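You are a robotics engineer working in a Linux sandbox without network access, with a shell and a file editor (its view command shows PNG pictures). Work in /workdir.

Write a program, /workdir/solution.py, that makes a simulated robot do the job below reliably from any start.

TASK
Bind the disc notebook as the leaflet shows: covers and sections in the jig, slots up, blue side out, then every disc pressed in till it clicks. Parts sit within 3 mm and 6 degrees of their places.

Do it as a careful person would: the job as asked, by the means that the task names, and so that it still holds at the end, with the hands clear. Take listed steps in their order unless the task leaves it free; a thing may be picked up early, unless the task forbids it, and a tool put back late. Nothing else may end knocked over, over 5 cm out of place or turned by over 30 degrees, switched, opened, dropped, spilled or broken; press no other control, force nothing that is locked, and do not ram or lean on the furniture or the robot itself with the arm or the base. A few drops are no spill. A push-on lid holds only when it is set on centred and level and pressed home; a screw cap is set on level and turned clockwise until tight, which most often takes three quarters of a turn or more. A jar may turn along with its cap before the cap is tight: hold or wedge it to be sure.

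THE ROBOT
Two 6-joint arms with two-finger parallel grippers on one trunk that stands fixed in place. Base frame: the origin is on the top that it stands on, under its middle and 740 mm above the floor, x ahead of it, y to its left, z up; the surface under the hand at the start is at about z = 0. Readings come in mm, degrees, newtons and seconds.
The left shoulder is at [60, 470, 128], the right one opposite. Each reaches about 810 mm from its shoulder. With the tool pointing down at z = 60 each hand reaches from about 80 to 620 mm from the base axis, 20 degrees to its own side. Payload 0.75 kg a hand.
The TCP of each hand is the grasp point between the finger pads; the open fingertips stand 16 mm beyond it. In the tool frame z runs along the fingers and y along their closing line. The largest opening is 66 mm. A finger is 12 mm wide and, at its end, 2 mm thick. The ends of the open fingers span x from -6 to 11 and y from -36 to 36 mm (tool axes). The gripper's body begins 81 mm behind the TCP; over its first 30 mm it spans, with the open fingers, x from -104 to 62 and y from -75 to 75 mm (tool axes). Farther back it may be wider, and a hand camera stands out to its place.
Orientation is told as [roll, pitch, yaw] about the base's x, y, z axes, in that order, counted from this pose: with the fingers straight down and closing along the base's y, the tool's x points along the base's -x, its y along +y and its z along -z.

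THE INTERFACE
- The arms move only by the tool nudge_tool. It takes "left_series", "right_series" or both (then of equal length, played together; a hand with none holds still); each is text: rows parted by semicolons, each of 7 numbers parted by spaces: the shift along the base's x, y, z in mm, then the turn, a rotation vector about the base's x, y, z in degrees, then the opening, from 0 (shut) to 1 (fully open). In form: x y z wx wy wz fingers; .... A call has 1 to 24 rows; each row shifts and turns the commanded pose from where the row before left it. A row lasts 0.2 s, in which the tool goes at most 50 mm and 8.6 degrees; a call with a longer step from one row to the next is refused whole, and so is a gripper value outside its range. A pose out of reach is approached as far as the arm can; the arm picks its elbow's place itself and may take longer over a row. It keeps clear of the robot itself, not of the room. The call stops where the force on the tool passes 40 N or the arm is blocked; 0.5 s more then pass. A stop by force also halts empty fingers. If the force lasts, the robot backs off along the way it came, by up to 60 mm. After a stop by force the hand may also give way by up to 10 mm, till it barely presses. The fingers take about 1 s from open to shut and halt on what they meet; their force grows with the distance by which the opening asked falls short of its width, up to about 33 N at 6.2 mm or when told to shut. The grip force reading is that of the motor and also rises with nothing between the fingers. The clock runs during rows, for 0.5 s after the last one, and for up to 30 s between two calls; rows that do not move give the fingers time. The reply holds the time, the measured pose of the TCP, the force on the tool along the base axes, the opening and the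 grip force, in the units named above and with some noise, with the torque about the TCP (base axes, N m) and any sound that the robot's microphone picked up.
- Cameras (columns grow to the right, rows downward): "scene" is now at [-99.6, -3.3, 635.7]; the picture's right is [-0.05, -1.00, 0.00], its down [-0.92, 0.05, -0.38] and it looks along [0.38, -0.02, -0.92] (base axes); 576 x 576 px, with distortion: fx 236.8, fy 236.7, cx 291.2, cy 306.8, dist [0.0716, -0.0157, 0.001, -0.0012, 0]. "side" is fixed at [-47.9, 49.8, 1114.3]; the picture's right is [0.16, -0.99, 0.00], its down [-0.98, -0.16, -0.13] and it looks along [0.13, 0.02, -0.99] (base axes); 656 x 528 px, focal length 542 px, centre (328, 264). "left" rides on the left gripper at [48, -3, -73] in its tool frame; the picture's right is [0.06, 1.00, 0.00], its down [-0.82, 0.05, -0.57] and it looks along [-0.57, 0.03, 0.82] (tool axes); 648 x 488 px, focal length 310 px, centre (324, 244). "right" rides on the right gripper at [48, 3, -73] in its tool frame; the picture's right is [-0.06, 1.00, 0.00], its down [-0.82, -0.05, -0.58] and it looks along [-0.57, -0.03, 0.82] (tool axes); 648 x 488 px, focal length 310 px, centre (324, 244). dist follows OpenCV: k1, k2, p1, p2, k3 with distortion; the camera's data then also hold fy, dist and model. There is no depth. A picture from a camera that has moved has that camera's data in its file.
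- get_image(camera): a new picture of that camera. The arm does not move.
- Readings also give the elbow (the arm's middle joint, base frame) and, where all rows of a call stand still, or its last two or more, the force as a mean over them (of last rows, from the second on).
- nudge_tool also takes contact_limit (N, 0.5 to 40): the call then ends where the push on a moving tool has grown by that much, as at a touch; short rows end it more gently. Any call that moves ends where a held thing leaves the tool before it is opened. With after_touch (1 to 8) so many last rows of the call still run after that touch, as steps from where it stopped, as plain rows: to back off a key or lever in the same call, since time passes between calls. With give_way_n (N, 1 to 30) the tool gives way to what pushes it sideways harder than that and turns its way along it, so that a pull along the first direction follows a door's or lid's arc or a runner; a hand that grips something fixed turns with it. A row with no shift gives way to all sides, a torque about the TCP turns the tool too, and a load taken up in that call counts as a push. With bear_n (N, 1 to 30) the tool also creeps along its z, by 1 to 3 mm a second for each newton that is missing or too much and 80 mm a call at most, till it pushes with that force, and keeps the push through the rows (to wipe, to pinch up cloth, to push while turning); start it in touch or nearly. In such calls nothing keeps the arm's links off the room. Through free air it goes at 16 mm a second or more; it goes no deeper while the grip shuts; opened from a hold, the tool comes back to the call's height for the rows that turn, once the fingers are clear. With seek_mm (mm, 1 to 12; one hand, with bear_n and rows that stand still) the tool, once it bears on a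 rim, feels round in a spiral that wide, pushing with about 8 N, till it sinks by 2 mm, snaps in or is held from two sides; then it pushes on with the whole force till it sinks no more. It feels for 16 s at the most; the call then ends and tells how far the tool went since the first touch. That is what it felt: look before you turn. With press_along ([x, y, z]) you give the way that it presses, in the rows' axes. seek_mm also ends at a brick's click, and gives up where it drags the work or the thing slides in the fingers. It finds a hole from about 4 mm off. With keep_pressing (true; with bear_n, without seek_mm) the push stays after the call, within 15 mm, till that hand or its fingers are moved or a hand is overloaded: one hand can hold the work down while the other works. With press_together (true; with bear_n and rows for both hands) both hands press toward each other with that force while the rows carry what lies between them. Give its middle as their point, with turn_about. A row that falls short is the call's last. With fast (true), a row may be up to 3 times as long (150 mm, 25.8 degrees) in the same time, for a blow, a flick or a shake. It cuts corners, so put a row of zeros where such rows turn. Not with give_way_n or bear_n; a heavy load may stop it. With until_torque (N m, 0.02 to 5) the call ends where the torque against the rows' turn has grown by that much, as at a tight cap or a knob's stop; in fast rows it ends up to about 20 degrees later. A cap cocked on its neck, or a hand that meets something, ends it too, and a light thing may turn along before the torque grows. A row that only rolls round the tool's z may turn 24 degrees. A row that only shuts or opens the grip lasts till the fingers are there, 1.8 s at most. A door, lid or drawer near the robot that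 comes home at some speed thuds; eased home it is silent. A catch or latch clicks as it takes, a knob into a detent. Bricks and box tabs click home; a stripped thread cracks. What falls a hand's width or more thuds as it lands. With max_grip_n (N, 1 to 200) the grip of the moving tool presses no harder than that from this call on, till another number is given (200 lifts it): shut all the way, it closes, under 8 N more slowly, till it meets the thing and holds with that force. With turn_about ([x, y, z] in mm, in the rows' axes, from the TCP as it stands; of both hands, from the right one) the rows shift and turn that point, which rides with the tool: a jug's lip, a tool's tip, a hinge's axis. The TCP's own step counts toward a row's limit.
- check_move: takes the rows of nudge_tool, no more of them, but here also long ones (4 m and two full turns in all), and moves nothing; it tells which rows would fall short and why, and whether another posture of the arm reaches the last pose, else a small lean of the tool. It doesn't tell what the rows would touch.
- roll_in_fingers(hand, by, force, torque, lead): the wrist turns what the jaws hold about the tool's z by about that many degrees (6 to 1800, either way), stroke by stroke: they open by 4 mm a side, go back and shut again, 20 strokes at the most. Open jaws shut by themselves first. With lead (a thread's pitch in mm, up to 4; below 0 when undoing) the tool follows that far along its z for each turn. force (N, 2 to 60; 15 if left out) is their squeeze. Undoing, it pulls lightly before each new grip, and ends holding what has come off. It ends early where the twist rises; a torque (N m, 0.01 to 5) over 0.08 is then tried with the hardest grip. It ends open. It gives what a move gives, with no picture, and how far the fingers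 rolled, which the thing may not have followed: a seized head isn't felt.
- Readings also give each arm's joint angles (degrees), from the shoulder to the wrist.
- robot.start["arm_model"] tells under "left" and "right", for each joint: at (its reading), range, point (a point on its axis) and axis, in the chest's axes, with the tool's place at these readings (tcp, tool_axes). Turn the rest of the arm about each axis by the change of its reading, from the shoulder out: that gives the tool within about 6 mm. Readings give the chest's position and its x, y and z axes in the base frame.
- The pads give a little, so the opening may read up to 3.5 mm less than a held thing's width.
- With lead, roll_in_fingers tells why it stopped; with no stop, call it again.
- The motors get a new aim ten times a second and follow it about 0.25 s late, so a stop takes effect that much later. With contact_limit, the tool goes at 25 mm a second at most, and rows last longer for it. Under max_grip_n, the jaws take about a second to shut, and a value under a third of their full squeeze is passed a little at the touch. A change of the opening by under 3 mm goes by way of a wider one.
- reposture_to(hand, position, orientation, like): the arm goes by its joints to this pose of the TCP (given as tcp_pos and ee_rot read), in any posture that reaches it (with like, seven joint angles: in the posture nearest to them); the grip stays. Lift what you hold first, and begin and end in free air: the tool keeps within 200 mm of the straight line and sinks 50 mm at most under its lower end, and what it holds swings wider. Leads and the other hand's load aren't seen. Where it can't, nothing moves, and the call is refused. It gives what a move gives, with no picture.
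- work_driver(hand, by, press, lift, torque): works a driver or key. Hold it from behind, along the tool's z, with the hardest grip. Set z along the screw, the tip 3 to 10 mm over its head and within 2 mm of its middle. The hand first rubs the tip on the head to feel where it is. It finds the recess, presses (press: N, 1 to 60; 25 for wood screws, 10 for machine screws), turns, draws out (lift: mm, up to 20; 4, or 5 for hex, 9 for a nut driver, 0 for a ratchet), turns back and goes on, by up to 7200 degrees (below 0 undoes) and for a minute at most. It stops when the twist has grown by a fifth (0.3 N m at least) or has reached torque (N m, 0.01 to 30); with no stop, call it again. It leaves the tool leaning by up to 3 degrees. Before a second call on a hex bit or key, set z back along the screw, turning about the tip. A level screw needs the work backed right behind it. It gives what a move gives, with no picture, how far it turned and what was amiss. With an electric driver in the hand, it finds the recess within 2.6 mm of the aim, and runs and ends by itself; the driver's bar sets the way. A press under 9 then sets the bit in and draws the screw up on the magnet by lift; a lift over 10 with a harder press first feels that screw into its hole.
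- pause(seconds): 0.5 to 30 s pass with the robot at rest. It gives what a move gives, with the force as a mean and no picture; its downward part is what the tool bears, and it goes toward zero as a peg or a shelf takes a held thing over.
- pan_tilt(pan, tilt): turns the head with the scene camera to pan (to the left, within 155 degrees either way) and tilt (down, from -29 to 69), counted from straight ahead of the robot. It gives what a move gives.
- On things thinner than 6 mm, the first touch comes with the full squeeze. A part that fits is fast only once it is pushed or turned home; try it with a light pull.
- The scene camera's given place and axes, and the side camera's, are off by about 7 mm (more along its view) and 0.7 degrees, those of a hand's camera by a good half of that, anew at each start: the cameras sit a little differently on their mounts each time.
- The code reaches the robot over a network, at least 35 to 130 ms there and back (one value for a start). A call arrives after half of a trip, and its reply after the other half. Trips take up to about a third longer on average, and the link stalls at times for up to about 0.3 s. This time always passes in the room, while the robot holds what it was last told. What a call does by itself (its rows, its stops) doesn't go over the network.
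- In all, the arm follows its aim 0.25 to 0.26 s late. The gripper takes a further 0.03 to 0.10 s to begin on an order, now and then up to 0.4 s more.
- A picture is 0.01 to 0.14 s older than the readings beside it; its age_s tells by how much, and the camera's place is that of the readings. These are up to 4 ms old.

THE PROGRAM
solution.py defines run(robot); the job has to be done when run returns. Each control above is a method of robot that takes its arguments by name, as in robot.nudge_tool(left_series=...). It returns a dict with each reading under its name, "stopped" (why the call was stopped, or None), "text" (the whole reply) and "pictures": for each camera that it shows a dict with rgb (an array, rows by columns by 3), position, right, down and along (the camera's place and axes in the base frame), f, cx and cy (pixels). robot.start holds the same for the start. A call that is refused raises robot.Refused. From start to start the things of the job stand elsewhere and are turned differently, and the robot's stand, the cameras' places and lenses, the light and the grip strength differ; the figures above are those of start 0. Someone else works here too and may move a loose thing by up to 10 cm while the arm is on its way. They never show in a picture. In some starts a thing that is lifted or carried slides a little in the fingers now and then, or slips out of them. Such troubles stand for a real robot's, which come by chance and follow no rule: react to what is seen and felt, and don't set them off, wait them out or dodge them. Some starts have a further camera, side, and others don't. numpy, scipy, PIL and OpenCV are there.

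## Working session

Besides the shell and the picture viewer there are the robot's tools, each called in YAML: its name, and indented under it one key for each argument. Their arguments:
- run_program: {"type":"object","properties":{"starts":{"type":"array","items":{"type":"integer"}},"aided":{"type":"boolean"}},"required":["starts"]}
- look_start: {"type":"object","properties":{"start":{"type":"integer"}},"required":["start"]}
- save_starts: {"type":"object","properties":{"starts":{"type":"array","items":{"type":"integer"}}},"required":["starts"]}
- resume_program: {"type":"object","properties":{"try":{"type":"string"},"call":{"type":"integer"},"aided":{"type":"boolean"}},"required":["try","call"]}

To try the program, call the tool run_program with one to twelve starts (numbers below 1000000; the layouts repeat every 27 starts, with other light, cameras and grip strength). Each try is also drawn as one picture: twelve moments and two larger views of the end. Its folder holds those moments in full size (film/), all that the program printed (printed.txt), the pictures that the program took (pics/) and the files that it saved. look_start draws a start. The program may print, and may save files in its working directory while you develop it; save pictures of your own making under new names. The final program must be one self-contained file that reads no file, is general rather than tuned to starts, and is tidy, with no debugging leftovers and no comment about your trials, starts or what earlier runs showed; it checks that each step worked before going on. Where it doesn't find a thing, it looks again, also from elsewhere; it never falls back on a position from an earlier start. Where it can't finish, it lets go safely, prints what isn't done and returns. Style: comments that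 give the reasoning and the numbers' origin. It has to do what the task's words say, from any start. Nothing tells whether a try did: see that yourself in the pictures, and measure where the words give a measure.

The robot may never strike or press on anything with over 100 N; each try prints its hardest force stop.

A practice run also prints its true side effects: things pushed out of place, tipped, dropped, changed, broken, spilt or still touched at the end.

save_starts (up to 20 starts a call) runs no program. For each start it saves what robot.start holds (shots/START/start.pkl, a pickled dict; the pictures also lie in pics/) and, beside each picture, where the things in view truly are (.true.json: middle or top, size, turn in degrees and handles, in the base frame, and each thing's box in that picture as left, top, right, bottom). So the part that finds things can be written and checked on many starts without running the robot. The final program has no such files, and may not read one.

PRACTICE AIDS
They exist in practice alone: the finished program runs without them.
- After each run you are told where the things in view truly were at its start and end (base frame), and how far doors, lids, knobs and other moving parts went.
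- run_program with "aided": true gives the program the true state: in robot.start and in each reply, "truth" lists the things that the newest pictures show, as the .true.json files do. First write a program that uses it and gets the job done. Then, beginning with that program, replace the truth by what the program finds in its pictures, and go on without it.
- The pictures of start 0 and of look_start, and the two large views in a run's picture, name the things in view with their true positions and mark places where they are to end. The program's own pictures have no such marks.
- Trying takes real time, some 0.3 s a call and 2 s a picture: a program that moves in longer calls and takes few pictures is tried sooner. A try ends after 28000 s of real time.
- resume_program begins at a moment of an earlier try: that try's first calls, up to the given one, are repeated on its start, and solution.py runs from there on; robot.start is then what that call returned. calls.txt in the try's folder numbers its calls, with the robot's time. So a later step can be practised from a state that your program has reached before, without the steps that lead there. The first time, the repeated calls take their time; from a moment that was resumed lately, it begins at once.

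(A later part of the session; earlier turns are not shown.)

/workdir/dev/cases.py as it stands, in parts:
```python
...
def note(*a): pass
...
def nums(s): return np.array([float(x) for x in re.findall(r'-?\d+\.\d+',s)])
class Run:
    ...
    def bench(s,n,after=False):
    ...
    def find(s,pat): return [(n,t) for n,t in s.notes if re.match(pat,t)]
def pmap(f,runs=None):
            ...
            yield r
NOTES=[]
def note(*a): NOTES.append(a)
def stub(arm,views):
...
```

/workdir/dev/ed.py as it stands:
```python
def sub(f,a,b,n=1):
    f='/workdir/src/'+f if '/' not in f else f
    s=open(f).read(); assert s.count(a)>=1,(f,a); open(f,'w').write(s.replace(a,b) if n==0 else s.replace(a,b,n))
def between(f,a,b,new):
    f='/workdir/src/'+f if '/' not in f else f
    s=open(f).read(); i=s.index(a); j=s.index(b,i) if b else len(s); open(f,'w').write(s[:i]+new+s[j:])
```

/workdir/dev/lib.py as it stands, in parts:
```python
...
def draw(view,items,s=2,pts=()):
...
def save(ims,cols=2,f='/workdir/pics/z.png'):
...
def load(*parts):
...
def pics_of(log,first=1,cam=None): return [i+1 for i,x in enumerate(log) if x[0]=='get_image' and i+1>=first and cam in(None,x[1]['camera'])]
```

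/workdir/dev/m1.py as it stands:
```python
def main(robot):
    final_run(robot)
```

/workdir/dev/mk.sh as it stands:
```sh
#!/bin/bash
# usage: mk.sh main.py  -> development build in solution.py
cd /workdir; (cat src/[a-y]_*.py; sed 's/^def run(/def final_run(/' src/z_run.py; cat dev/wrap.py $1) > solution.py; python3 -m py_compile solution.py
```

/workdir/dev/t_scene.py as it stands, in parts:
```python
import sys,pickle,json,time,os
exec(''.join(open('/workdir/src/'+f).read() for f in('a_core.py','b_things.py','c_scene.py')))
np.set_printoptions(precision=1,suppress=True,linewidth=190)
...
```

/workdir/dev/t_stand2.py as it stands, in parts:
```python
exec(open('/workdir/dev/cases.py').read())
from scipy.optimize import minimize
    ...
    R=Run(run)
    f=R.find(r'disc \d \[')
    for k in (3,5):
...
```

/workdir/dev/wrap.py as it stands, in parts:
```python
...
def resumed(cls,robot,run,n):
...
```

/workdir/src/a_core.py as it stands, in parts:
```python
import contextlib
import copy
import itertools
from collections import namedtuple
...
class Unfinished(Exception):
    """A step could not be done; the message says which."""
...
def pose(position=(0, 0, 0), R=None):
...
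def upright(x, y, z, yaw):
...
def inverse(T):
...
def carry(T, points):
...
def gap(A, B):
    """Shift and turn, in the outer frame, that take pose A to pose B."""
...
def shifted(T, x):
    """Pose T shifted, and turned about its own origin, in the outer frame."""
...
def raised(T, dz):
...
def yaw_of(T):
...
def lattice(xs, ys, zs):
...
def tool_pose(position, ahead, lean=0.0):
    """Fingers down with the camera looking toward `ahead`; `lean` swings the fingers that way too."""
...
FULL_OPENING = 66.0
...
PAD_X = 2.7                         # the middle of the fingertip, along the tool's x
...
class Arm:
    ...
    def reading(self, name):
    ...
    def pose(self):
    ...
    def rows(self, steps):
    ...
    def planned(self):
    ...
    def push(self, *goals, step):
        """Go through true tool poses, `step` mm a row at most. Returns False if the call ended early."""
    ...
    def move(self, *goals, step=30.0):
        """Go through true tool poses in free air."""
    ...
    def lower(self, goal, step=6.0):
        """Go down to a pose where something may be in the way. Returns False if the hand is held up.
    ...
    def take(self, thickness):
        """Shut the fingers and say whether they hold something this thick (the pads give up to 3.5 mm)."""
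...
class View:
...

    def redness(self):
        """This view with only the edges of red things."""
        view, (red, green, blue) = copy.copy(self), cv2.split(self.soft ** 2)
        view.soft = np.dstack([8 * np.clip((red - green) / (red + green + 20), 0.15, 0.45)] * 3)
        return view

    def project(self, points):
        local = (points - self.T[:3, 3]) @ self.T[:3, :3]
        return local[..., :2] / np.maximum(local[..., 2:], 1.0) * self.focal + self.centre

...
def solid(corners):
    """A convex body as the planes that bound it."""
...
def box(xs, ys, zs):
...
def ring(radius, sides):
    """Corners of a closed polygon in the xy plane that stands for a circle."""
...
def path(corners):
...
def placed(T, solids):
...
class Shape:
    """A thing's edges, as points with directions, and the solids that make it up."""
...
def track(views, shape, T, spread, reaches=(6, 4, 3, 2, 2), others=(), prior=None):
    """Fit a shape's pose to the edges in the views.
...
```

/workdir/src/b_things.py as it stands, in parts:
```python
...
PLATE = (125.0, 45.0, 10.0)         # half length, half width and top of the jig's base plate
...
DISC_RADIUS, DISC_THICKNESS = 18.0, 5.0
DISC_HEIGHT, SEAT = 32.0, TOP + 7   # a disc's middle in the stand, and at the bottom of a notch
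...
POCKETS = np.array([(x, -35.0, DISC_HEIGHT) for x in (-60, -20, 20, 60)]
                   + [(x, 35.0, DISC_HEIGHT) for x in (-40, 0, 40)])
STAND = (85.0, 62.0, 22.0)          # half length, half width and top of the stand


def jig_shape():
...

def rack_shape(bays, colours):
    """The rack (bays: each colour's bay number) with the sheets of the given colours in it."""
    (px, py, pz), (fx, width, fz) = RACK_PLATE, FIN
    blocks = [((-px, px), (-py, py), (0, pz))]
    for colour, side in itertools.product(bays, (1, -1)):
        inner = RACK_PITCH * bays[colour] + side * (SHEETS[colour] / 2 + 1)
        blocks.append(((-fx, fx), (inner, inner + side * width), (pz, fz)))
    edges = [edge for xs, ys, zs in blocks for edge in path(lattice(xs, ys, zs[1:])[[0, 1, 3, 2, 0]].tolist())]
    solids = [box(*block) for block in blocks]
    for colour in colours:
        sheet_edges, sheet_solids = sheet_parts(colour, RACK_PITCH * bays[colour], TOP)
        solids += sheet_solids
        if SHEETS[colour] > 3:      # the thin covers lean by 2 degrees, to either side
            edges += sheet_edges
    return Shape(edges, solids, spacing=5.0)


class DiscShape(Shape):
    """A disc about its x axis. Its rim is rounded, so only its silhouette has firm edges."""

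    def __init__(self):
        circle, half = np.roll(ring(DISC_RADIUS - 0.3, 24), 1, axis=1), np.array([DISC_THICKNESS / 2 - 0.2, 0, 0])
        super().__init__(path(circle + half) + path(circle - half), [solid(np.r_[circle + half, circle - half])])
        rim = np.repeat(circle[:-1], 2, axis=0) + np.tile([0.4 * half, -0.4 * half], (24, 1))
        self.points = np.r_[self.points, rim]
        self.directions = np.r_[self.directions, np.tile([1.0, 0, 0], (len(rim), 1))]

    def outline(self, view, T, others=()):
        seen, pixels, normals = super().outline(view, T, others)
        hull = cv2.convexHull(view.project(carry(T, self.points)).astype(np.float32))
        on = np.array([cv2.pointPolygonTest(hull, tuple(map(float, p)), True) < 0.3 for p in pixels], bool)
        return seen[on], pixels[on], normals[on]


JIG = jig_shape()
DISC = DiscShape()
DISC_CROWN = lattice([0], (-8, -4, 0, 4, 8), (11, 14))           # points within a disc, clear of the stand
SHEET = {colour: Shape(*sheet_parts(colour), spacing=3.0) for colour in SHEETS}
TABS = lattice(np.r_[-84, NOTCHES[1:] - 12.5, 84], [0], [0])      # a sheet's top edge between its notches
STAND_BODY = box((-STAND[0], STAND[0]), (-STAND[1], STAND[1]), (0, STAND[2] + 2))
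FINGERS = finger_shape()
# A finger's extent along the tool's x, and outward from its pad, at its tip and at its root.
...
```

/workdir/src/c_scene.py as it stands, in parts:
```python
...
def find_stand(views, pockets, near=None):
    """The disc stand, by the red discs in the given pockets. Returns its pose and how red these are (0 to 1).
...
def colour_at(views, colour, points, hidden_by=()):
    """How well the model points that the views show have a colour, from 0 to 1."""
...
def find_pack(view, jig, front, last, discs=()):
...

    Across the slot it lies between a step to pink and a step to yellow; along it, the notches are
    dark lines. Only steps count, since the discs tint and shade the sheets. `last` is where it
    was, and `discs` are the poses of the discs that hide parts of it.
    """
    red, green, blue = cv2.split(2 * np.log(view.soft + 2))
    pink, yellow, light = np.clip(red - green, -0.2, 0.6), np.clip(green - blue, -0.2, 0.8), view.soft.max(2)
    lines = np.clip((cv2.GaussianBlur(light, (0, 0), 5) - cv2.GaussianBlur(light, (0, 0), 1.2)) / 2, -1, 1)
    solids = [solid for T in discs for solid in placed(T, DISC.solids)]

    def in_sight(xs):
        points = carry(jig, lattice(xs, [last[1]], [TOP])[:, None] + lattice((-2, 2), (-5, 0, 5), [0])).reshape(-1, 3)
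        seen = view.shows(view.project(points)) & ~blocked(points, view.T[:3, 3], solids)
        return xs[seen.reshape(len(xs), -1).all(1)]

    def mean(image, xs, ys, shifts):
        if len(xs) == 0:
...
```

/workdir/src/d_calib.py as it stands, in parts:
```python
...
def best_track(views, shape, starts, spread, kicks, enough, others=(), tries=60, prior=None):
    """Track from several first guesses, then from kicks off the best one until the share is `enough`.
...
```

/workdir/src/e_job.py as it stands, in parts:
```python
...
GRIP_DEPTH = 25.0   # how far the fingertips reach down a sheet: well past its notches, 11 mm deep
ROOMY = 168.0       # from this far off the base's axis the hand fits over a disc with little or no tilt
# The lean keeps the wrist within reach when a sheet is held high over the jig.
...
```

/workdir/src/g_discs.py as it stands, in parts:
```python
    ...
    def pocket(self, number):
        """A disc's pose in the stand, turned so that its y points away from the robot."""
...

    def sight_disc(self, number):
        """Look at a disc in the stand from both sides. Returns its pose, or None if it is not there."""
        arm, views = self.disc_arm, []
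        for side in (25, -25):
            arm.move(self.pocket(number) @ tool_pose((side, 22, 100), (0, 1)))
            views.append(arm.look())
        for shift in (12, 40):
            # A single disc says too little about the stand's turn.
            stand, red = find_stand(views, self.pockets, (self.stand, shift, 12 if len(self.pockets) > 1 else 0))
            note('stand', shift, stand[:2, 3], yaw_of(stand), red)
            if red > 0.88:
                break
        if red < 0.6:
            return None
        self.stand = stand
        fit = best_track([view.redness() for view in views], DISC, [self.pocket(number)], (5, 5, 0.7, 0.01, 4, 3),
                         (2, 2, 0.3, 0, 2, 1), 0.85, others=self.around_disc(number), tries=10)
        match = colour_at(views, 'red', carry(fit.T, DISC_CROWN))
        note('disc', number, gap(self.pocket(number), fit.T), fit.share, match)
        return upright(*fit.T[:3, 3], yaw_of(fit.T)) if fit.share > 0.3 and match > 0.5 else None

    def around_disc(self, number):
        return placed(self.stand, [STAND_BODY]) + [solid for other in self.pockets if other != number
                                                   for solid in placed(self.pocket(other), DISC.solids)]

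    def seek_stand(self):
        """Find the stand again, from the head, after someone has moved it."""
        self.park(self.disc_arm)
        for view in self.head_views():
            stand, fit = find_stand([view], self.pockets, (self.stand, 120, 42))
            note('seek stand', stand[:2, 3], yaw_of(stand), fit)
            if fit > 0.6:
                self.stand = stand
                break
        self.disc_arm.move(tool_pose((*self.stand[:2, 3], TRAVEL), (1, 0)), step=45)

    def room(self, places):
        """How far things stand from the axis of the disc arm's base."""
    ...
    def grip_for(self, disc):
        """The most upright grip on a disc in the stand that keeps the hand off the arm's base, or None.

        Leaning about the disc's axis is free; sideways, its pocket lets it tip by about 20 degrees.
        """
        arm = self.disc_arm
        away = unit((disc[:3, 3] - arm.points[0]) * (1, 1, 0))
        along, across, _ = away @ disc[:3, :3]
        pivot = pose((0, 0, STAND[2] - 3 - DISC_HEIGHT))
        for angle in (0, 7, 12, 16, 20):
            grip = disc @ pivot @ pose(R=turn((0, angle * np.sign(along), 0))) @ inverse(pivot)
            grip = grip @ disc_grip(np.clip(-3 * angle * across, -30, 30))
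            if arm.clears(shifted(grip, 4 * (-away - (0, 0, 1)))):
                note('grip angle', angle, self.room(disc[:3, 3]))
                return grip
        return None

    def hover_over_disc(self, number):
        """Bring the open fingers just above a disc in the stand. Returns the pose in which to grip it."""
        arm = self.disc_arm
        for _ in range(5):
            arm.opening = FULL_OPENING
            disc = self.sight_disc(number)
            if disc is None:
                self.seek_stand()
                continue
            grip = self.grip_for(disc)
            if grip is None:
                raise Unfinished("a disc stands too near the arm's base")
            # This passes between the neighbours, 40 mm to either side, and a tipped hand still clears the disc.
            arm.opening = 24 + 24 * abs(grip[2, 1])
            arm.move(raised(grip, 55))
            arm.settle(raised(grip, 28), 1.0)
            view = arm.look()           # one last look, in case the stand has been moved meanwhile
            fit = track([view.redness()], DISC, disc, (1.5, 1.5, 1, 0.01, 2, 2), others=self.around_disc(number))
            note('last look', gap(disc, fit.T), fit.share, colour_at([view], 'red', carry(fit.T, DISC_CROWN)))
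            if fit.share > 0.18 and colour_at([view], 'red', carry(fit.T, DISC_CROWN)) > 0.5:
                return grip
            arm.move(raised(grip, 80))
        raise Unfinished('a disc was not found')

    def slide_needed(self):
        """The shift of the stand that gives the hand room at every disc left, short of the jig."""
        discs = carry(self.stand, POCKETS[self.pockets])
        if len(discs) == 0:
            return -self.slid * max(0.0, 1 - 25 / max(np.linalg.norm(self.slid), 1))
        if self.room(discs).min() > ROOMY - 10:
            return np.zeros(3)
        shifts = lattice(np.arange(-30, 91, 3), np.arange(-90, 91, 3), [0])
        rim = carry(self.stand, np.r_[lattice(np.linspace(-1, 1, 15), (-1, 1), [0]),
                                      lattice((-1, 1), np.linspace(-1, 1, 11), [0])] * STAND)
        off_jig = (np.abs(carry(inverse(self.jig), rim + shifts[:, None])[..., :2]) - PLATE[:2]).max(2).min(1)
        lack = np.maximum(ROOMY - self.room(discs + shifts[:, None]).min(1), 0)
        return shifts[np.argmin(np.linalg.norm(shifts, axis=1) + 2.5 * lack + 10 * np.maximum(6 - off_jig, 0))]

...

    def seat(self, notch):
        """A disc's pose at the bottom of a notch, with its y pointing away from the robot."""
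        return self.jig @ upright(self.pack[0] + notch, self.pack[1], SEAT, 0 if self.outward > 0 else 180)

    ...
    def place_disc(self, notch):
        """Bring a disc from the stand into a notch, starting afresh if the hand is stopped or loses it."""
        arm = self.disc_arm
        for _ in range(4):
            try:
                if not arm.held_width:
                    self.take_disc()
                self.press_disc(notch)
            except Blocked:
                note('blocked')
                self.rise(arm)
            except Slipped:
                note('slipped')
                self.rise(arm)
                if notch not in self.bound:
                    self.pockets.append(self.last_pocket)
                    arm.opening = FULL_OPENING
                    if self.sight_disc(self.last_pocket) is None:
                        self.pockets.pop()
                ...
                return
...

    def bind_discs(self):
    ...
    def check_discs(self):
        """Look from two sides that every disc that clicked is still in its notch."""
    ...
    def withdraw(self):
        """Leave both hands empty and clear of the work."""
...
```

```bash
cd /workdir && cp -r src src_026 && python3 - <<'E'
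exec(open('dev/ed.py').read())
sub('a_core.py','import copy\n','')
between('a_core.py','    def redness(self):','    def project(self','')
sub('b_things.py','''STAND = (85.0, 62.0, 22.0)          # half length, half width and top of the stand
''','''STAND = (84.7, 62.0, 12.0)          # half length, half width and top of the stand's plate
FRAME = ((8.0, 20.0), (3.2, 15.8))  # half width and half length of a pocket's frame, outside and inside
FRAME_TOP = 21.0
''')
sub('b_things.py','''def rack_shape(bays, colours):''','''def block_parts(blocks):
    """The top outlines and the solids of boxes, each given by its spans along x, y and z."""
    edges = [edge for xs, ys, zs in blocks for edge in path(lattice(xs, ys, zs[1:])[[0, 1, 3, 2, 0]].tolist())]
    return edges, [box(*block) for block in blocks]


def rack_shape(bays, colours):''')
sub('b_things.py','''    edges = [edge for xs, ys, zs in blocks for edge in path(lattice(xs, ys, zs[1:])[[0, 1, 3, 2, 0]].tolist())]
    solids = [box(*block) for block in blocks]
    for colour in colours:''','''    edges, solids = block_parts(blocks)
    for colour in colours:''')
between('b_things.py','class DiscShape','JIG = jig_shape()','''def disc_solid(T):
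    """A disc about the x axis of a pose, with a margin for its lean."""
    circle, half = np.roll(ring(DISC_RADIUS, 16), 1, axis=1), (DISC_THICKNESS / 2, 0, 0)
    return solid(carry(T, np.r_[circle + half, circle - half]))


def stand_shape(pockets):
    """The stand, with discs in the given pockets."""
    px, py, pz = STAND
    frames = [((x - a, x + a), (y - b, y + b), (pz, FRAME_TOP)) for x, y, _ in POCKETS for a, b in FRAME]
    edges, solids = block_parts([((-px, px), (-py, py), (0, pz))] + frames)
    return Shape(edges, solids + [disc_solid(pose(middle)) for middle in POCKETS[pockets]])


''')
sub('b_things.py','"""A disc about the x axis of a pose, with a margin for its lean."""','"""A disc about the x axis of a pose."""')
sub('b_things.py','DISC = DiscShape()\n','')
sub('b_things.py','STAND_BODY = box((-STAND[0], STAND[0]), (-STAND[1], STAND[1]), (0, STAND[2] + 2))\n','')
sub('c_scene.py','solids = [solid for T in discs for solid in placed(T, DISC.solids)]','solids = [disc_solid(T) for T in discs]')
between('g_discs.py','    def sight_disc(self','    def seek_stand','''    def sight_disc(self, number):
        """Look at a pocket from both sides and fit the stand's pose. Returns whether that shows its disc."""
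        arm, views, pivot = self.disc_arm, [], pose(POCKETS[number])
        arm.opening = FULL_OPENING
        for side in (25, -25):
            arm.move(self.pocket(number) @ tool_pose((side, 22, 100), (0, 1)))
            views.append(arm.look())
        for shift, angles in ((12, [0]), (40, range(-24, 25, 8))):
            # The red finds the stand, though a single disc says nothing of its turn; the edges then fix it.
            start, red = find_stand(views, self.pockets, (self.stand, shift, 12 if len(self.pockets) > 1 else 0))
            starts = [start @ pivot @ upright(0, 0, 0, angle) @ inverse(pivot) for angle in angles]
            fit = best_track(views, stand_shape(self.pockets), starts, (5, 5, 1, 0.3, 0.3, 3), (3, 3, 0, 0, 0, 2), 0.7,
                             tries=10)
            note('stand', shift, fit.T[:3, 3], yaw_of(fit.T), red, fit.share)
            if red > 0.88 and fit.share > 0.55:
                break
        match = colour_at(views, 'red', carry(fit.T @ pivot, DISC_CROWN))
        note('disc', number, match)
        if red < 0.6 or fit.share < 0.4:
            return False
        self.stand = upright(*carry(fit.T, POCKETS[number]), yaw_of(fit.T)) @ inverse(pivot)
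        return match > 0.5

''')
sub('g_discs.py','STAND[2] - 3 - DISC_HEIGHT','FRAME_TOP - 2 - DISC_HEIGHT')
between('g_discs.py','            arm.opening = FULL_OPENING\n            disc = self.sight_disc','            if grip is None','''            if not self.sight_disc(number):
                self.seek_stand()
                continue
            # The grip lines up with the pocket, since a disc held askew in it would lift the stand.
            grip = self.grip_for(self.pocket(number))
''')
between('g_discs.py','            view = arm.look()           # one last','                return grip\n            arm.move(raised(grip, 80))','''            # One last look, in case the stand has been moved meanwhile.
            fit = track([arm.look()], stand_shape(self.pockets), self.stand, (1.5, 1.5, 1, 0.5, 0.5, 0.7))
            note('last look', gap(self.stand, fit.T), fit.share)
            if fit.share > 0.45:
''')
sub('g_discs.py','''                    arm.opening = FULL_OPENING
                    if self.sight_disc(self.last_pocket) is None:''','''                    if not self.sight_disc(self.last_pocket):''')
E
cat > dev/t_disc.py <<'E'
exec(open('/workdir/dev/cases.py').read())
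RUNS=[os.path.basename(d) for d in sorted(glob.glob('/workdir/runs/02[2356]_*'))]
def one(run):
    R=Run(run); out=[]; rng=np.random.default_rng(0); rows=[]
    lasts=[n for n,t in R.find('last look')]
    for n,t in R.find(r'disc \d \['):
        b=R.bench(n); vs=R.views(b,n,2); number=int(t.split()[1])
        if number not in b.pockets: continue
        old=nums([t for m,t in R.notes if m==n and t.startswith('stand')][-1])
        P=upright(old[0],old[1],0,old[2])@pose(POCKETS[number]); P=P if P[0,1]>0 else P@upright(0,0,0,180)
        D=shifted(P,nums(t)[:6])
        m=[k for k in lasts if k in pics_of(R.log,n+1)[:1]]; lv=R.views(b,m[0])[0] if m else None
        stub(b.disc_arm,vs); NOTES.clear(); t0=time.time(); ok=b.sight_disc(number); t0=time.time()-t0; d=NOTES[-1]; s=NOTES[-2]
        g=gap(np.eye(4),inverse(b.pocket(number))@upright(*D[:3,3],yaw_of(D)))
        row=[s[1],s[4],s[5],d[2],*g[[0,1,2,5]],t0]
        if lv is not None and ok:
            S=stand_shape(b.pockets)
            def look(T):
                f=track([lv], S, T, (1.5, 1.5, 1, 0.5, 0.5, 0.7)); return f.share,np.linalg.norm(gap(T@pose(POCKETS[number]),f.T@pose(POCKETS[number]))[:2])
            neg=np.array([look(shifted(b.stand,(r*np.cos(a),r*np.sin(a),0))) for r,a in zip(rng.uniform(12,100,4),rng.uniform(0,6.3,4))])
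            rows.append(row+list(look(b.stand))+[neg[:,0].max()])
            if rows[-1][2]<0.6 or rows[-1][9]<0.5 or abs(g[5])>5: print(run,n,len(b.pockets),np.array(rows[-1]))
        else: print(run,n,ok,np.array(row))
    return np.array(rows).reshape(-1,12)
A=np.concatenate(list(pmap(one))); print(len(A)); print('shift red share match dx dy dz dyaw time lastshare lastgap neg')
for q in (0,1,5,50,90,95,99,100): print(q,np.percentile(A,q,axis=0))
E
time python3 dev/t_disc.py
```

```text
022_start45 404 False [12.00  0.96  0.92  0.50 -2.29  0.58  2.78  0.95  0.24]
022_start53 406 False [12.00  0.97  0.89  0.50 -2.24  0.85  1.14  1.02  0.20]
022_start53 415 False [12.00  0.96  0.86  0.50 -2.33  0.96  1.89  0.69  0.20]
022_start53 424 False [12.00  0.97  0.76  0.50 -2.27  1.07 -0.23  0.58  0.20]
022_start53 435 False [12.00  0.97  0.83  0.50 -2.13  1.02  0.22  1.01  0.20]
025_start2019 399 2 [12.00  0.93  0.57  1.00  0.85 -1.72  0.23  1.76  0.48  0.88  1.43  0.32]
025_start2022 410 False [12.00  0.96  0.87  0.50 -2.30 -0.18 -1.92 -0.19  0.20]
026_start3036 402 False [12.00  0.96  0.71  0.50  2.71  2.88  0.90 -0.55  0.21]
312
shift red share match dx dy dz dyaw time lastshare lastgap neg
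0 [12.00  0.71  0.57  0.58 -2.43 -2.92 -2.54 -1.98  0.14  0.68  0.05  0.11]
1 [12.00  0.90  0.65  0.68 -0.92 -2.64 -1.63 -1.81  0.14  0.70  0.10  0.12]
5 [12.00  0.94  0.70  0.94 -0.66 -2.20 -0.71 -1.29  0.15  0.80  0.23  0.14]
50 [12.00  0.97  0.86  1.00  0.15  0.64  0.72  0.20  0.16  0.91  0.79  0.26]
90 [12.00  0.98  0.93  1.00  0.66  1.26  1.98  1.13  0.20  0.95  1.32  0.39]
95 [12.00  0.98  0.95  1.00  0.80  1.36  2.32  1.37  0.44  0.95  1.53  0.42]
99 [12.00  0.99  0.96  1.00  1.13  3.67  2.98  1.96  0.58  0.97  1.92  0.52]
100 [40.00  0.99  0.98  1.00  2.87  4.21  4.16  2.86  0.74  0.98  2.19  0.64]
real	0m45.406s
user	1m21.093s
sys	0m6.652s
```

```bash
cd /workdir && python3 - <<'E'
exec(open('dev/ed.py').read())
sub('g_discs.py','return match > 0.5','return match > 0.3      # a disc that leans in its pocket has half')
sub('g_discs.py','if fit.share > 0.45:','if fit.share > 0.58:')
E
cat > dev/t_x.py <<'E'
exec(open('/workdir/dev/cases.py').read())
RUNS=[os.path.basename(d) for d in sorted(glob.glob('/workdir/runs/02[2356]_*'))]
def one(run):
    R=Run(run); rows=[]
    for n,t in R.find(r'disc \d \['):
        b=R.bench(n); vs=R.views(b,n,2); number=int(t.split()[1])
        if number not in b.pockets: continue
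        old=nums([t for m,t in R.notes if m==n and t.startswith('stand')][-1])
        P=upright(old[0],old[1],0,old[2])@pose(POCKETS[number]); P=P if P[0,1]>0 else P@upright(0,0,0,180)
        D=shifted(P,nums(t)[:6])
        nxt=[(m,t) for m,t in R.notes if m>n][:6]
        names=[t.split()[0] for m,t in nxt]
        if names[:4]!=['grip','last','taken','held'] or not nxt[0][1].startswith('grip angle 0') or 'None' in nxt[3][1]: continue
        stub(b.disc_arm,vs); ok=b.sight_disc(number)
        g=gap(np.eye(4),inverse(b.pocket(number))@upright(*D[:3,3],yaw_of(D)))
        tk=nums(nxt[2][1]); h=nums(nxt[3][1]); tk=P[:3,:3].T@tk[:3]
        # hand relative to disc truly: z = centre_z-14 ; y = -(PAD_X - centre_x)
        rows.append([h[2]-14-tk[2], g[2], D[2,3]-32, b.pocket(number)[2,3]-32, (h[0]-PAD_X)-tk[1], g[1]])
    return np.array(rows).reshape(-1,6)
A=np.concatenate(list(pmap(one))); print(len(A))
mad=lambda x:1.48*np.median(np.abs(x-np.median(x)))
for name,e in (('old z',A[:,0]),('new z',A[:,0]-A[:,1]),('nominal z',A[:,0]-A[:,2]),('half new',A[:,0]-A[:,2]+A[:,3]/2),('old y',A[:,4]),('new y',A[:,4]-A[:,5]),('new y+',A[:,4]+A[:,5])): print(name,np.median(e).round(2),mad(e).round(2),np.percentile(e,[0,5,25,75,95,100]))
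E
python3 dev/t_x.py
```

```text
229
old z 2.48 1.12 [-1.40  0.69  1.59  3.13  4.64  8.25]
new z 1.61 0.91 [-3.25  0.11  1.06  2.25  3.16  6.90]
nominal z 2.59 0.83 [-2.48  1.00  1.89  3.06  4.24  7.97]
half new 2.07 0.81 [-2.87  0.68  1.54  2.65  3.42  7.26]
old y -0.76 0.81 [-3.61 -2.26 -1.36 -0.27  0.36  1.26]
new y -1.2 1.28 [-4.67 -2.71 -2.01 -0.30  0.79  1.98]
new y+ -0.26 1.27 [-5.81 -4.00 -1.20  0.49  1.47  3.75]
```

```bash
cd /workdir && python3 - <<'E'
exec(open('dev/ed.py').read())
sub('g_discs.py','self.stand = upright(*carry(fit.T, POCKETS[number]), yaw_of(fit.T)) @ inverse(pivot)','self.stand = upright(*fit.T[:2, 3], 0, yaw_of(fit.T))')
sub('g_discs.py','(1.5, 1.5, 1, 0.5, 0.5, 0.7))','(1.5, 1.5, 2, 0.5, 0.5, 0.7))')
between('g_discs.py','    def slide_needed','    def seat(self','''    def slide_needed(self, number):
        """The shift of the stand that gives the hand room at all the other discs, short of the jig."""
        discs = carry(self.stand, POCKETS[[other for other in self.pockets if other != number]])
        if len(discs) == 0:         # back to within 25 mm of where it stood
            return -self.slid * max(0.0, 1 - 25 / max(np.linalg.norm(self.slid), 1))
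        if self.room(discs).min() > ROOMY - 10:
            return np.zeros(3)
        shifts = lattice(np.arange(-30, 91, 3), np.arange(-90, 91, 3), [0])
        rim = carry(self.stand, np.r_[lattice(np.linspace(-1, 1, 15), (-1, 1), [0]),
                                      lattice((-1, 1), np.linspace(-1, 1, 11), [0])] * STAND)
        off_jig = (np.abs(carry(inverse(self.jig), rim + shifts[:, None])[..., :2]) - PLATE[:2]).max(2).min(1)
        lack = np.maximum(ROOMY - self.room(discs + shifts[:, None]).min(1), 0)
        return shifts[np.argmin(np.linalg.norm(shifts, axis=1) + 2.5 * lack + 10 * np.maximum(8 - off_jig, 0))]

    def grip_disc(self, number):
        """Close the fingers on a disc in the stand. Returns the pose of that grip."""
        arm = self.disc_arm
        for _ in range(3):
            grip = self.hover_over_disc(number)
            if arm.lower(grip, step=8) and arm.take(DISC_THICKNESS):
                note('taken', gap(grip, arm.pose()), arm.held_width)
                self.source = grip, 45
                return grip
            note('missed', arm.reading('opening'))
            arm.grip(24)
            arm.move(raised(grip, 80))
        raise Unfinished('a disc could not be gripped')

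    def take_disc(self):
        """Lift a disc out of the stand; while still in its pocket, it is a handle to slide the stand by."""
        arm = self.disc_arm
        # From the far end, which leaves room to tip the hand; the farthest stays to slide the stand back.
        order = sorted(self.pockets, key=lambda number: -self.room(self.pocket(number)[:3, 3]))
        number = order[min(1, len(order) - 1)]
        grip, slide = self.grip_disc(number), self.slide_needed(number)
        if np.linalg.norm(slide) > 4:
            self.stand, self.slid = shifted(self.stand, slide), self.slid + slide
            arm.push(shifted(grip, slide), step=5)
            note('slid', slide, gap(arm.planned(), arm.pose()), arm.reading('contact_force'))
            # Dragging turns the stand and wedges the disc in its pocket, so the disc is gripped afresh.
            arm.grip(24)
            arm.move(raised(arm.planned(), 60), step=12)
            grip = self.grip_disc(number)
        self.pockets.remove(number)
        self.last_pocket = number
        out = grip @ pose((0, 0, -14))
        arm.move(out, step=4)
        arm.move(raised(out, 20), raised(out, SEAT + 34 - DISC_HEIGHT), step=20)

''')
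E
sed -i 's/(1.5, 1.5, 1, 0.5, 0.5, 0.7)/(1.5, 1.5, 2, 0.5, 0.5, 0.7)/' dev/t_disc.py; python3 dev/t_disc.py
```

```text
025_start2019 399 2 [12.00  0.93  0.57  1.00  0.69 -1.39  0.94  1.76  0.54  0.88  1.59  0.33]
319
shift red share match dx dy dz dyaw time lastshare lastgap neg
0 [12.00  0.71  0.57  0.50 -2.51 -2.82 -3.14 -1.98  0.14  0.66  0.03  0.11]
1 [12.00  0.90  0.65  0.50 -2.32 -2.54 -2.27 -1.80  0.14  0.68  0.08  0.12]
5 [12.00  0.94  0.70  0.94 -0.70 -2.05 -1.58 -1.29  0.15  0.80  0.21  0.15]
50 [12.00  0.97  0.86  1.00  0.15  0.72 -0.04  0.21  0.16  0.91  0.83  0.25]
90 [12.00  0.98  0.93  1.00  0.65  1.37  0.87  1.13  0.20  0.95  1.39  0.40]
95 [12.00  0.98  0.94  1.00  0.74  1.47  1.12  1.35  0.43  0.96  1.63  0.42]
99 [12.00  0.99  0.96  1.00  1.25  3.66  1.62  1.96  0.56  0.97  2.01  0.50]
100 [40.00  0.99  0.98  1.00  2.83  4.25  2.57  2.86  0.72  0.99  2.27  0.64]
```

```bash
cd /workdir && python3 - <<'E'
exec(open('dev/ed.py').read())
sub('g_discs.py','''        number = order[min(1, len(order) - 1)]
''','''        number = self.last_pocket = order[min(1, len(order) - 1)]
''')
sub('g_discs.py','''        self.pockets.remove(number)
        self.last_pocket = number
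''','''        self.pockets.remove(number)
''')
sub('g_discs.py','''                if notch not in self.bound:
                    self.pockets.append(self.last_pocket)
''','''                if notch not in self.bound and self.last_pocket not in self.pockets:
                    self.pockets.append(self.last_pocket)       # it may have dropped back in
''')
E
cat > dev/m5.py <<'E'
def main(robot):
    b=resumed(Bench,robot,'026_start2020',254)
    try:
        b.bind_discs(); b.check_discs(); print('done')
    finally: b.withdraw()
E
dev/mk.sh dev/m5.py
```

```text
(no output)
```

resume_program:
  try: "026_start2020"
  call: 254

```text
start 2020: the program ran to its end; ended at 867 s after 232 calls; force stops 0; side effects: none; picture: runs/028_start2020/film.png
truly, at the start (base frame, mm): black back cover middle [36.0, 262.0, 62.0], turned -101.0 degrees; yellow leaf section middle [81.0, 252.0, 62.0], turned -101.0 degrees; white leaf section middle [170.0, 235.0, 62.0], turned -101.0 degrees; pink leaf section middle [-7.0, 270.0, 62.0], turned -101.0 degrees; blue front cover middle [127.0, 243.0, 62.0], turned -101.0 degrees; binding disc middle [45.0, -227.0, 32.0], turned -93.0 degrees; binding disc middle [43.0, -267.0, 32.0], turned -93.0 degrees; binding disc middle [40.0, -307.0, 32.0], turned -93.0 degrees; binding disc middle [38.0, -347.0, 32.0], turned -93.0 degrees; binding disc middle [114.0, -251.0, 32.0], turned -93.0 degrees; binding disc middle [111.0, -291.0, 32.0], turned -93.0 degrees; binding disc middle [109.0, -331.0, 32.0], turned -93.0 degrees; disc notebook leaflet middle [374.0, -106.0, 133.0], turned -76.0 degrees; sheet rack middle [81.0, 252.0, 21.0], turned -101.0 degrees; disc stand middle [75.0, -289.0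, 11.0], turned -93.0 degrees; left clip middle [490.0, -453.0, 64.0], turned to -0.0 degrees (shut 0.0, open 100.0)
truly, at the end (base frame, mm): black back cover middle [167.0, -50.0, 62.0], turned -90.0 degrees; yellow leaf section middle [160.0, -50.0, 62.0], turned -90.0 degrees; white leaf section middle [154.0, -50.0, 62.0], turned -90.0 degrees; pink leaf section middle [148.0, -50.0, 62.0], turned -90.0 degrees; blue front cover middle [144.0, -50.0, 62.0], turned -90.0 degrees; binding disc middle [154.0, -125.0, 120.0], turned -90.0 degrees; binding disc middle [154.0, 0.0, 120.0], turned -90.0 degrees; binding disc middle [154.0, -50.0, 120.0], turned -90.0 degrees; binding disc middle [154.0, -100.0, 120.0], turned -90.0 degrees; binding disc middle [154.0, 25.0, 120.0], turned -90.0 degrees; binding disc middle [154.0, -25.0, 120.0], turned -90.0 degrees; binding disc middle [154.0, -75.0, 120.0], turned -90.0 degrees; left clip middle [490.0, -453.0, 64.0], turned to -0.0 degrees (shut 0.0, open 100.0); box lid middle [510.0, -550.0, 78.0], turned -78.0 degrees; pen pot middle [510.0, 470.0, 49.0], turned -90.0 degrees; clip box middle [510.0, -550.0, 38.0], turned -78.0 degrees
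truly, parts that move: left clip turns from 0 (shut) to 100 (open) degrees: -0 at the start, -0 to -0 on the way, -0 at the end
done
```

```bash
cd /workdir && cat runs/028_start2020/notes.txt; python3 - <<'E'
import cv2
im=cv2.imread('runs/028_start2020/film.png'); print(im.shape)
E
```

```text
[259] stand 12 [  72.18 -288.59   -0.67] -94.23 0.98 0.71
[259] disc 4 1.0
[260] grip angle 0 224.11
[264] last look [ 0.95 -0.88 -1.32 -0.46  0.13 -0.24] 0.86
[267] taken [ 0.02 -0.53 -1.54 -0.23 -0.31  0.04] 4.0
[268] slid [-30.00  27.00   0.00] [ 1.36 -1.21 -0.70 -0.46 -0.22  0.06] [0.6, -5.7, -0.5]
[274] stand 12 [  48.25 -264.67   -1.02] -90.96 0.98 0.83
[274] disc 4 1.0
[275] grip angle 0 245.66
[279] last look [ 1.12 -0.37 -1.16 -0.27  0.20 -0.28] 0.81
[282] taken [-1.24 -0.64  0.14 -0.02  0.13  0.00] 4.0
[286] held [-1.90  0.00 19.00] pack [0.70 0.10] 1.11
[288] over [ 0.18 -0.08 18.50]
[289] TEXT heard: snap
[289] press [-0.56 -1.60 -2.38] [1.4, 6.7, 10.9]
[293] CHECKPOINT disc 1 wall 418 sim 531.7
[297] stand 12 [  49.60 -265.21   -2.47] -90.75 0.96 0.84
[297] disc 1 1.0
[298] grip angle 0 229.55
[302] last look [ 1.21 -0.59 -2.18 -0.40 -0.21 -0.18] 0.84
[305] taken [-0.42 -0.85 -0.81  0.05  0.02  0.21] 4.0
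[306] slid [-15.00  12.00   0.00] [ 1.71 -0.45 -0.24 -0.21 -0.19  0.12] [4.2, -5.6, 1.2]
[312] stand 12 [  38.84 -253.92   -2.46] -90.56 0.95 0.83
[312] disc 1 1.0
[313] grip angle 0 242.77
[317] last look [ 1.14 -0.37 -1.87 -0.41 -0.17 -0.08] 0.86
[320] taken [-1.03 -0.64 -1.69 -0.36  0.00  0.10] 4.0
[324] held [-1.90  0.00 17.40] pack [0.50 0.40] 1.08
[327] over [-0.04  0.23 17.94]
[328] TEXT heard: snap
[328] press [ 0.14 -1.98 -2.13] [0.2, 0.2, 9.6]
[332] CHECKPOINT disc 2 wall 478 sim 596.1
[336] stand 12 [  37.74 -252.75   -1.53] -90.58 0.97 0.9
[336] disc 5 1.0
[337] grip angle 0 217.03
[341] last look [ 1.10 -0.78 -1.47 -0.30  0.21 -0.21] 0.88
[344] taken [-0.74  0.83 -0.61 -0.03  0.04 -0.08] 4.0
[348] held [-0.90  0.00 15.40] pack [0.50 0.70] 1.08
[354] over [ 0.71  0.46 18.76]
[355] TEXT heard: snap
[355] press [-0.92 -0.66  0.20] [-0.1, 1.5, 14.3]
[359] CHECKPOINT disc 3 wall 529 sim 645.8
[363] stand 12 [  39.01 -252.05   -2.49] -90.29 0.84 0.82
[363] stand 40 [  39.01 -252.05   -2.49] -90.29 0.84 0.82
[363] disc 2 0.5
[364] grip angle 0 205.75
[368] last look [ 1.42 -0.56 -2.28 -0.24 -0.07 -0.02] 0.88
[371] taken [-0.30 -0.28 -0.06 -0.39  0.01 -0.02] 4.0
[375] held [ 1.10  0.00 17.80] pack [0.40 0.60] 1.08
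[381] over [ 0.30 -0.76 18.52]
[382] TEXT heard: snap
[382] press [-0.36 -1.14 -1.23] [-0.2, 1.3, 14.0]
[386] CHECKPOINT disc 4 wall 571 sim 696.4
[390] stand 12 [  37.91 -250.47   -1.58] -90.49 0.98 0.91
[390] disc 6 0.99
[391] grip angle 0 179.43
[395] last look [ 1.09 -0.66 -1.86 -0.01  0.18 -0.01] 0.92
[398] taken [-0.89 -0.25 -1.76 -0.30 -0.12 -0.22] 4.0
[402] held [-0.10  0.00 16.00] pack [0.20 0.70] 1.08
[408] over [ 0.29 -0.35 18.61]
[409] TEXT heard: snap
[409] press [-0.57 -1.16 -1.24] [-0.4, 0.5, 13.6]
[413] CHECKPOINT disc 5 wall 612 sim 745.8
[417] stand 12 [  39.24 -250.96   -2.95] -90.08 0.8 0.88
[417] stand 40 [  39.24 -250.96   -2.95] -90.08 0.8 0.88
[417] disc 3 0.5
[419] grip angle 7 168.45
[422] last look [ 1.51 -0.64 -2.41 -0.27  0.03 -0.13] 0.91
[425] taken [-0.09  0.09 -1.31 -0.14 -0.10 -0.62] 4.0
[429] held [-0.30  0.00 17.20] pack [-0.30  0.70] 1.11
[432] over [-0.23  0.21 16.98]
[433] TEXT heard: snap
[433] press [-0.81 -1.32 -1.68] [0.1, -0.4, 15.8]
[437] CHECKPOINT disc 6 wall 651 sim 786.6
[441] stand 12 [  38.68 -249.93   -2.41] -90.66 0.96 0.9
[441] disc 0 1.0
[442] grip angle 0 285.75
[447] last look [ 0.84 -0.12 -1.73 -0.32 -0.30 -0.11] 0.92
[450] taken [ 0.12 -2.18 -2.21 -0.35  0.06  0.05] 4.0
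[451] slid [ 26.11 -22.63  -0.00] [-0.58  2.77  4.10  1.30  0.07 -0.02] [-2.2, 6.0, 1.5]
[457] stand 12 [  52.92 -269.02   -2.14] -92.83 0.97 0.91
[457] disc 0 1.0
[458] grip angle 0 265.33
[462] last look [ 1.35 -0.89 -1.53 -0.47 -0.37 -0.14] 0.92
[465] taken [-0.81  0.35 -0.97 -0.13  0.05 -0.09] 4.0
[469] held [-0.10  0.00 17.20] pack [-0.30  0.70] 1.11
[474] over [ 0.12 -0.14 16.84]
[475] TEXT heard: snap
[475] press [ 0.15 -1.61 -2.37] [0.6, 0.8, 13.4]
[479] CHECKPOINT disc 7 wall 713 sim 856.3
[483] check [0.99 0.97 1.00 1.00 0.99 1.00 0.99]
(1000, 1280, 3)
```

```bash
cd /workdir && python3 - <<'E'
exec(open('dev/ed.py').read())
sub('g_discs.py','''            self.stand, self.slid = shifted(self.stand, slide), self.slid + slide
            arm.push''','''            before, self.stand = self.stand, shifted(self.stand, slide)
            arm.push''')
sub('g_discs.py','''            grip = self.grip_disc(number)
        self.pockets''','''            grip = self.grip_disc(number)
            self.slid += gap(before, self.stand)[:3]
        self.pockets''')
sub('g_discs.py',"match = colour_at(views, 'red', carry(fit.T @ pivot, DISC_CROWN))","match = colour_at(views, 'red', carry(raised(fit.T @ pivot, -12), DISC_CROWN))      # low, as it may lean")
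sub('g_discs.py','return match > 0.3      # a disc that leans in its pocket has half','return match > 0.3')
E
cat > dev/t_x.py <<'E'
exec(open('/workdir/dev/cases.py').read())
R=Run('028_start2020'); R.st,R.log=load('026_start2020','028_start2020'); R.ck.update({k:v for k,v in Run('026_start2020').ck.items() if k<=254})
ims=[]
for n,t in R.find(r'disc \d '):
    b=R.bench(n); vs=R.views(b,n,2); number=int(t.split()[1])
    v=nums([t for m,t in R.notes if m==n and t.startswith('stand')][-1]); b.stand=upright(v[0],v[1],0,v[3])
    stub(b.disc_arm,vs); NOTES.clear(); print(t,b.sight_disc(number),NOTES[-1])
    if t.endswith('0.5'): ims+=[draw(v,[(stand_shape(b.pockets),b.stand)],2,carry(b.pocket(number),DISC_CROWN-(0,0,12)))[:500,200:1100] for v in vs]
save(ims)
E
python3 dev/t_x.py; python3 dev/t_disc.py
```

```text
disc 4 1.0 True ('disc', 4, 1.0)
disc 4 1.0 True ('disc', 4, 1.0)
disc 1 1.0 True ('disc', 1, 1.0)
disc 1 1.0 True ('disc', 1, 1.0)
disc 5 1.0 True ('disc', 5, 1.0)
disc 2 0.5 True ('disc', 2, 1.0)
disc 6 0.99 True ('disc', 6, 1.0)
disc 3 0.5 True ('disc', 3, 1.0)
disc 0 1.0 True ('disc', 0, 1.0)
disc 0 1.0 True ('disc', 0, 1.0)
025_start2019 399 2 [12.00  0.93  0.57  1.00  0.69 -1.39  0.94  1.76  0.48  0.88  1.59  0.33]
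319
shift red share match dx dy dz dyaw time lastshare lastgap neg
0 [12.00  0.71  0.57  0.95 -2.51 -2.82 -3.14 -1.98  0.14  0.66  0.03  0.11]
1 [12.00  0.90  0.65  0.96 -2.32 -2.54 -2.27 -1.80  0.14  0.68  0.08  0.12]
5 [12.00  0.94  0.70  0.99 -0.70 -2.05 -1.58 -1.29  0.14  0.80  0.21  0.15]
50 [12.00  0.97  0.86  1.00  0.15  0.72 -0.04  0.21  0.16  0.91  0.83  0.25]
90 [12.00  0.98  0.93  1.00  0.65  1.37  0.87  1.13  0.20  0.95  1.39  0.40]
95 [12.00  0.98  0.94  1.00  0.74  1.47  1.12  1.35  0.43  0.96  1.63  0.42]
99 [12.00  0.99  0.96  1.00  1.25  3.66  1.62  1.96  0.56  0.97  2.01  0.50]
100 [40.00  0.99  0.98  1.00  2.83  4.25  2.57  2.86  0.74  0.99  2.27  0.64]
```

View /workdir/pics/z.png

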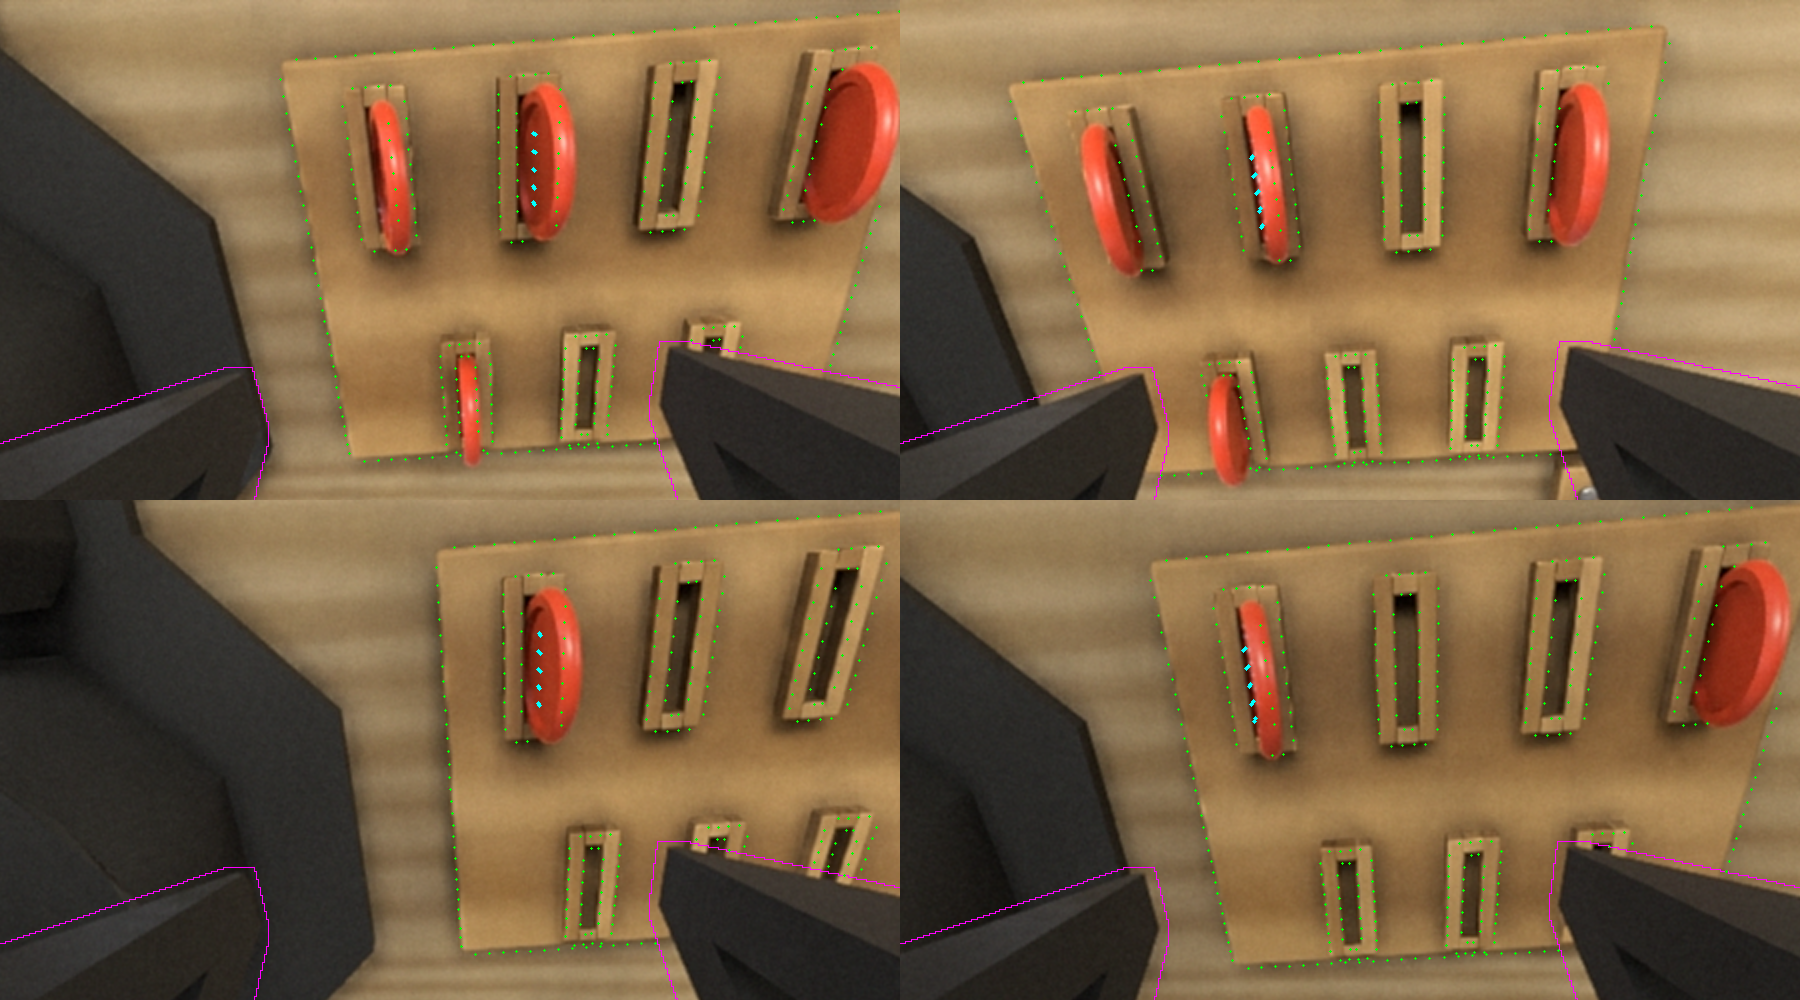

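```bash
cd /workdir && python3 - <<'E'
exec(open('dev/ed.py').read())
sub('g_discs.py','''            # This passes between the neighbours, 40 mm to either side, and a tipped hand still clears the disc.
            arm.opening = 24 + 24 * abs(grip[2, 1])
''','''            arm.opening = DISC_OPENING + 12 * abs(grip[2, 1])       # a little more for a tipped hand
''')
sub('g_discs.py','arm.grip(24)','arm.grip(DISC_OPENING)',0)
sub('e_job.py','''ROOMY = 168.0 ''','''DISC_OPENING = 31.0  # clears a disc that leans 11 mm aside in its pocket, and the neighbours, 40 mm off
ROOMY = 168.0 ''')
E
sed -n 1,14p src/e_job.py; dev/mk.sh dev/m1.py; python3 -c "print([(s,s%27) for s in range(4023,4050)])"
```

```text
# ------------------------------------------------------------------- the job

TRAVEL = 235.0      # TCP height for long moves: over the sheets, and the hand's body over the leaflet (265 mm)
CARRY = TOP + 22    # a carried sheet's lower edge
GRIP_DEPTH = 25.0   # how far the fingertips reach down a sheet: well past its notches, 11 mm deep
DISC_OPENING = 31.0  # clears a disc that leans 11 mm aside in its pocket, and the neighbours, 40 mm off
ROOMY = 168.0       # from this far off the base's axis the hand fits over a disc with little or no tilt
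# The lean keeps the wrist within reach when a sheet is held high over the jig.
SHEET_GRIP = tips_at((0, 0, -GRIP_DEPTH), (-1, 0), 18)


def disc_grip(lean=0.0):
[(4023, 0), (4024, 1), (4025, 2), (4026, 3), (4027, 4), (4028, 5), (4029, 6), (4030, 7), (4031, 8), (4032, 9), (4033, 10), (4034, 11), (4035, 12), (4036, 13), (4037, 14), (4038, 15), (4039, 16), (4040, 17), (4041, 18), (4042, 19), (4043, 20), (4044, 21), (4045, 22), (4046, 23), (4047, 24), (4048, 25), (4049, 26)]
```

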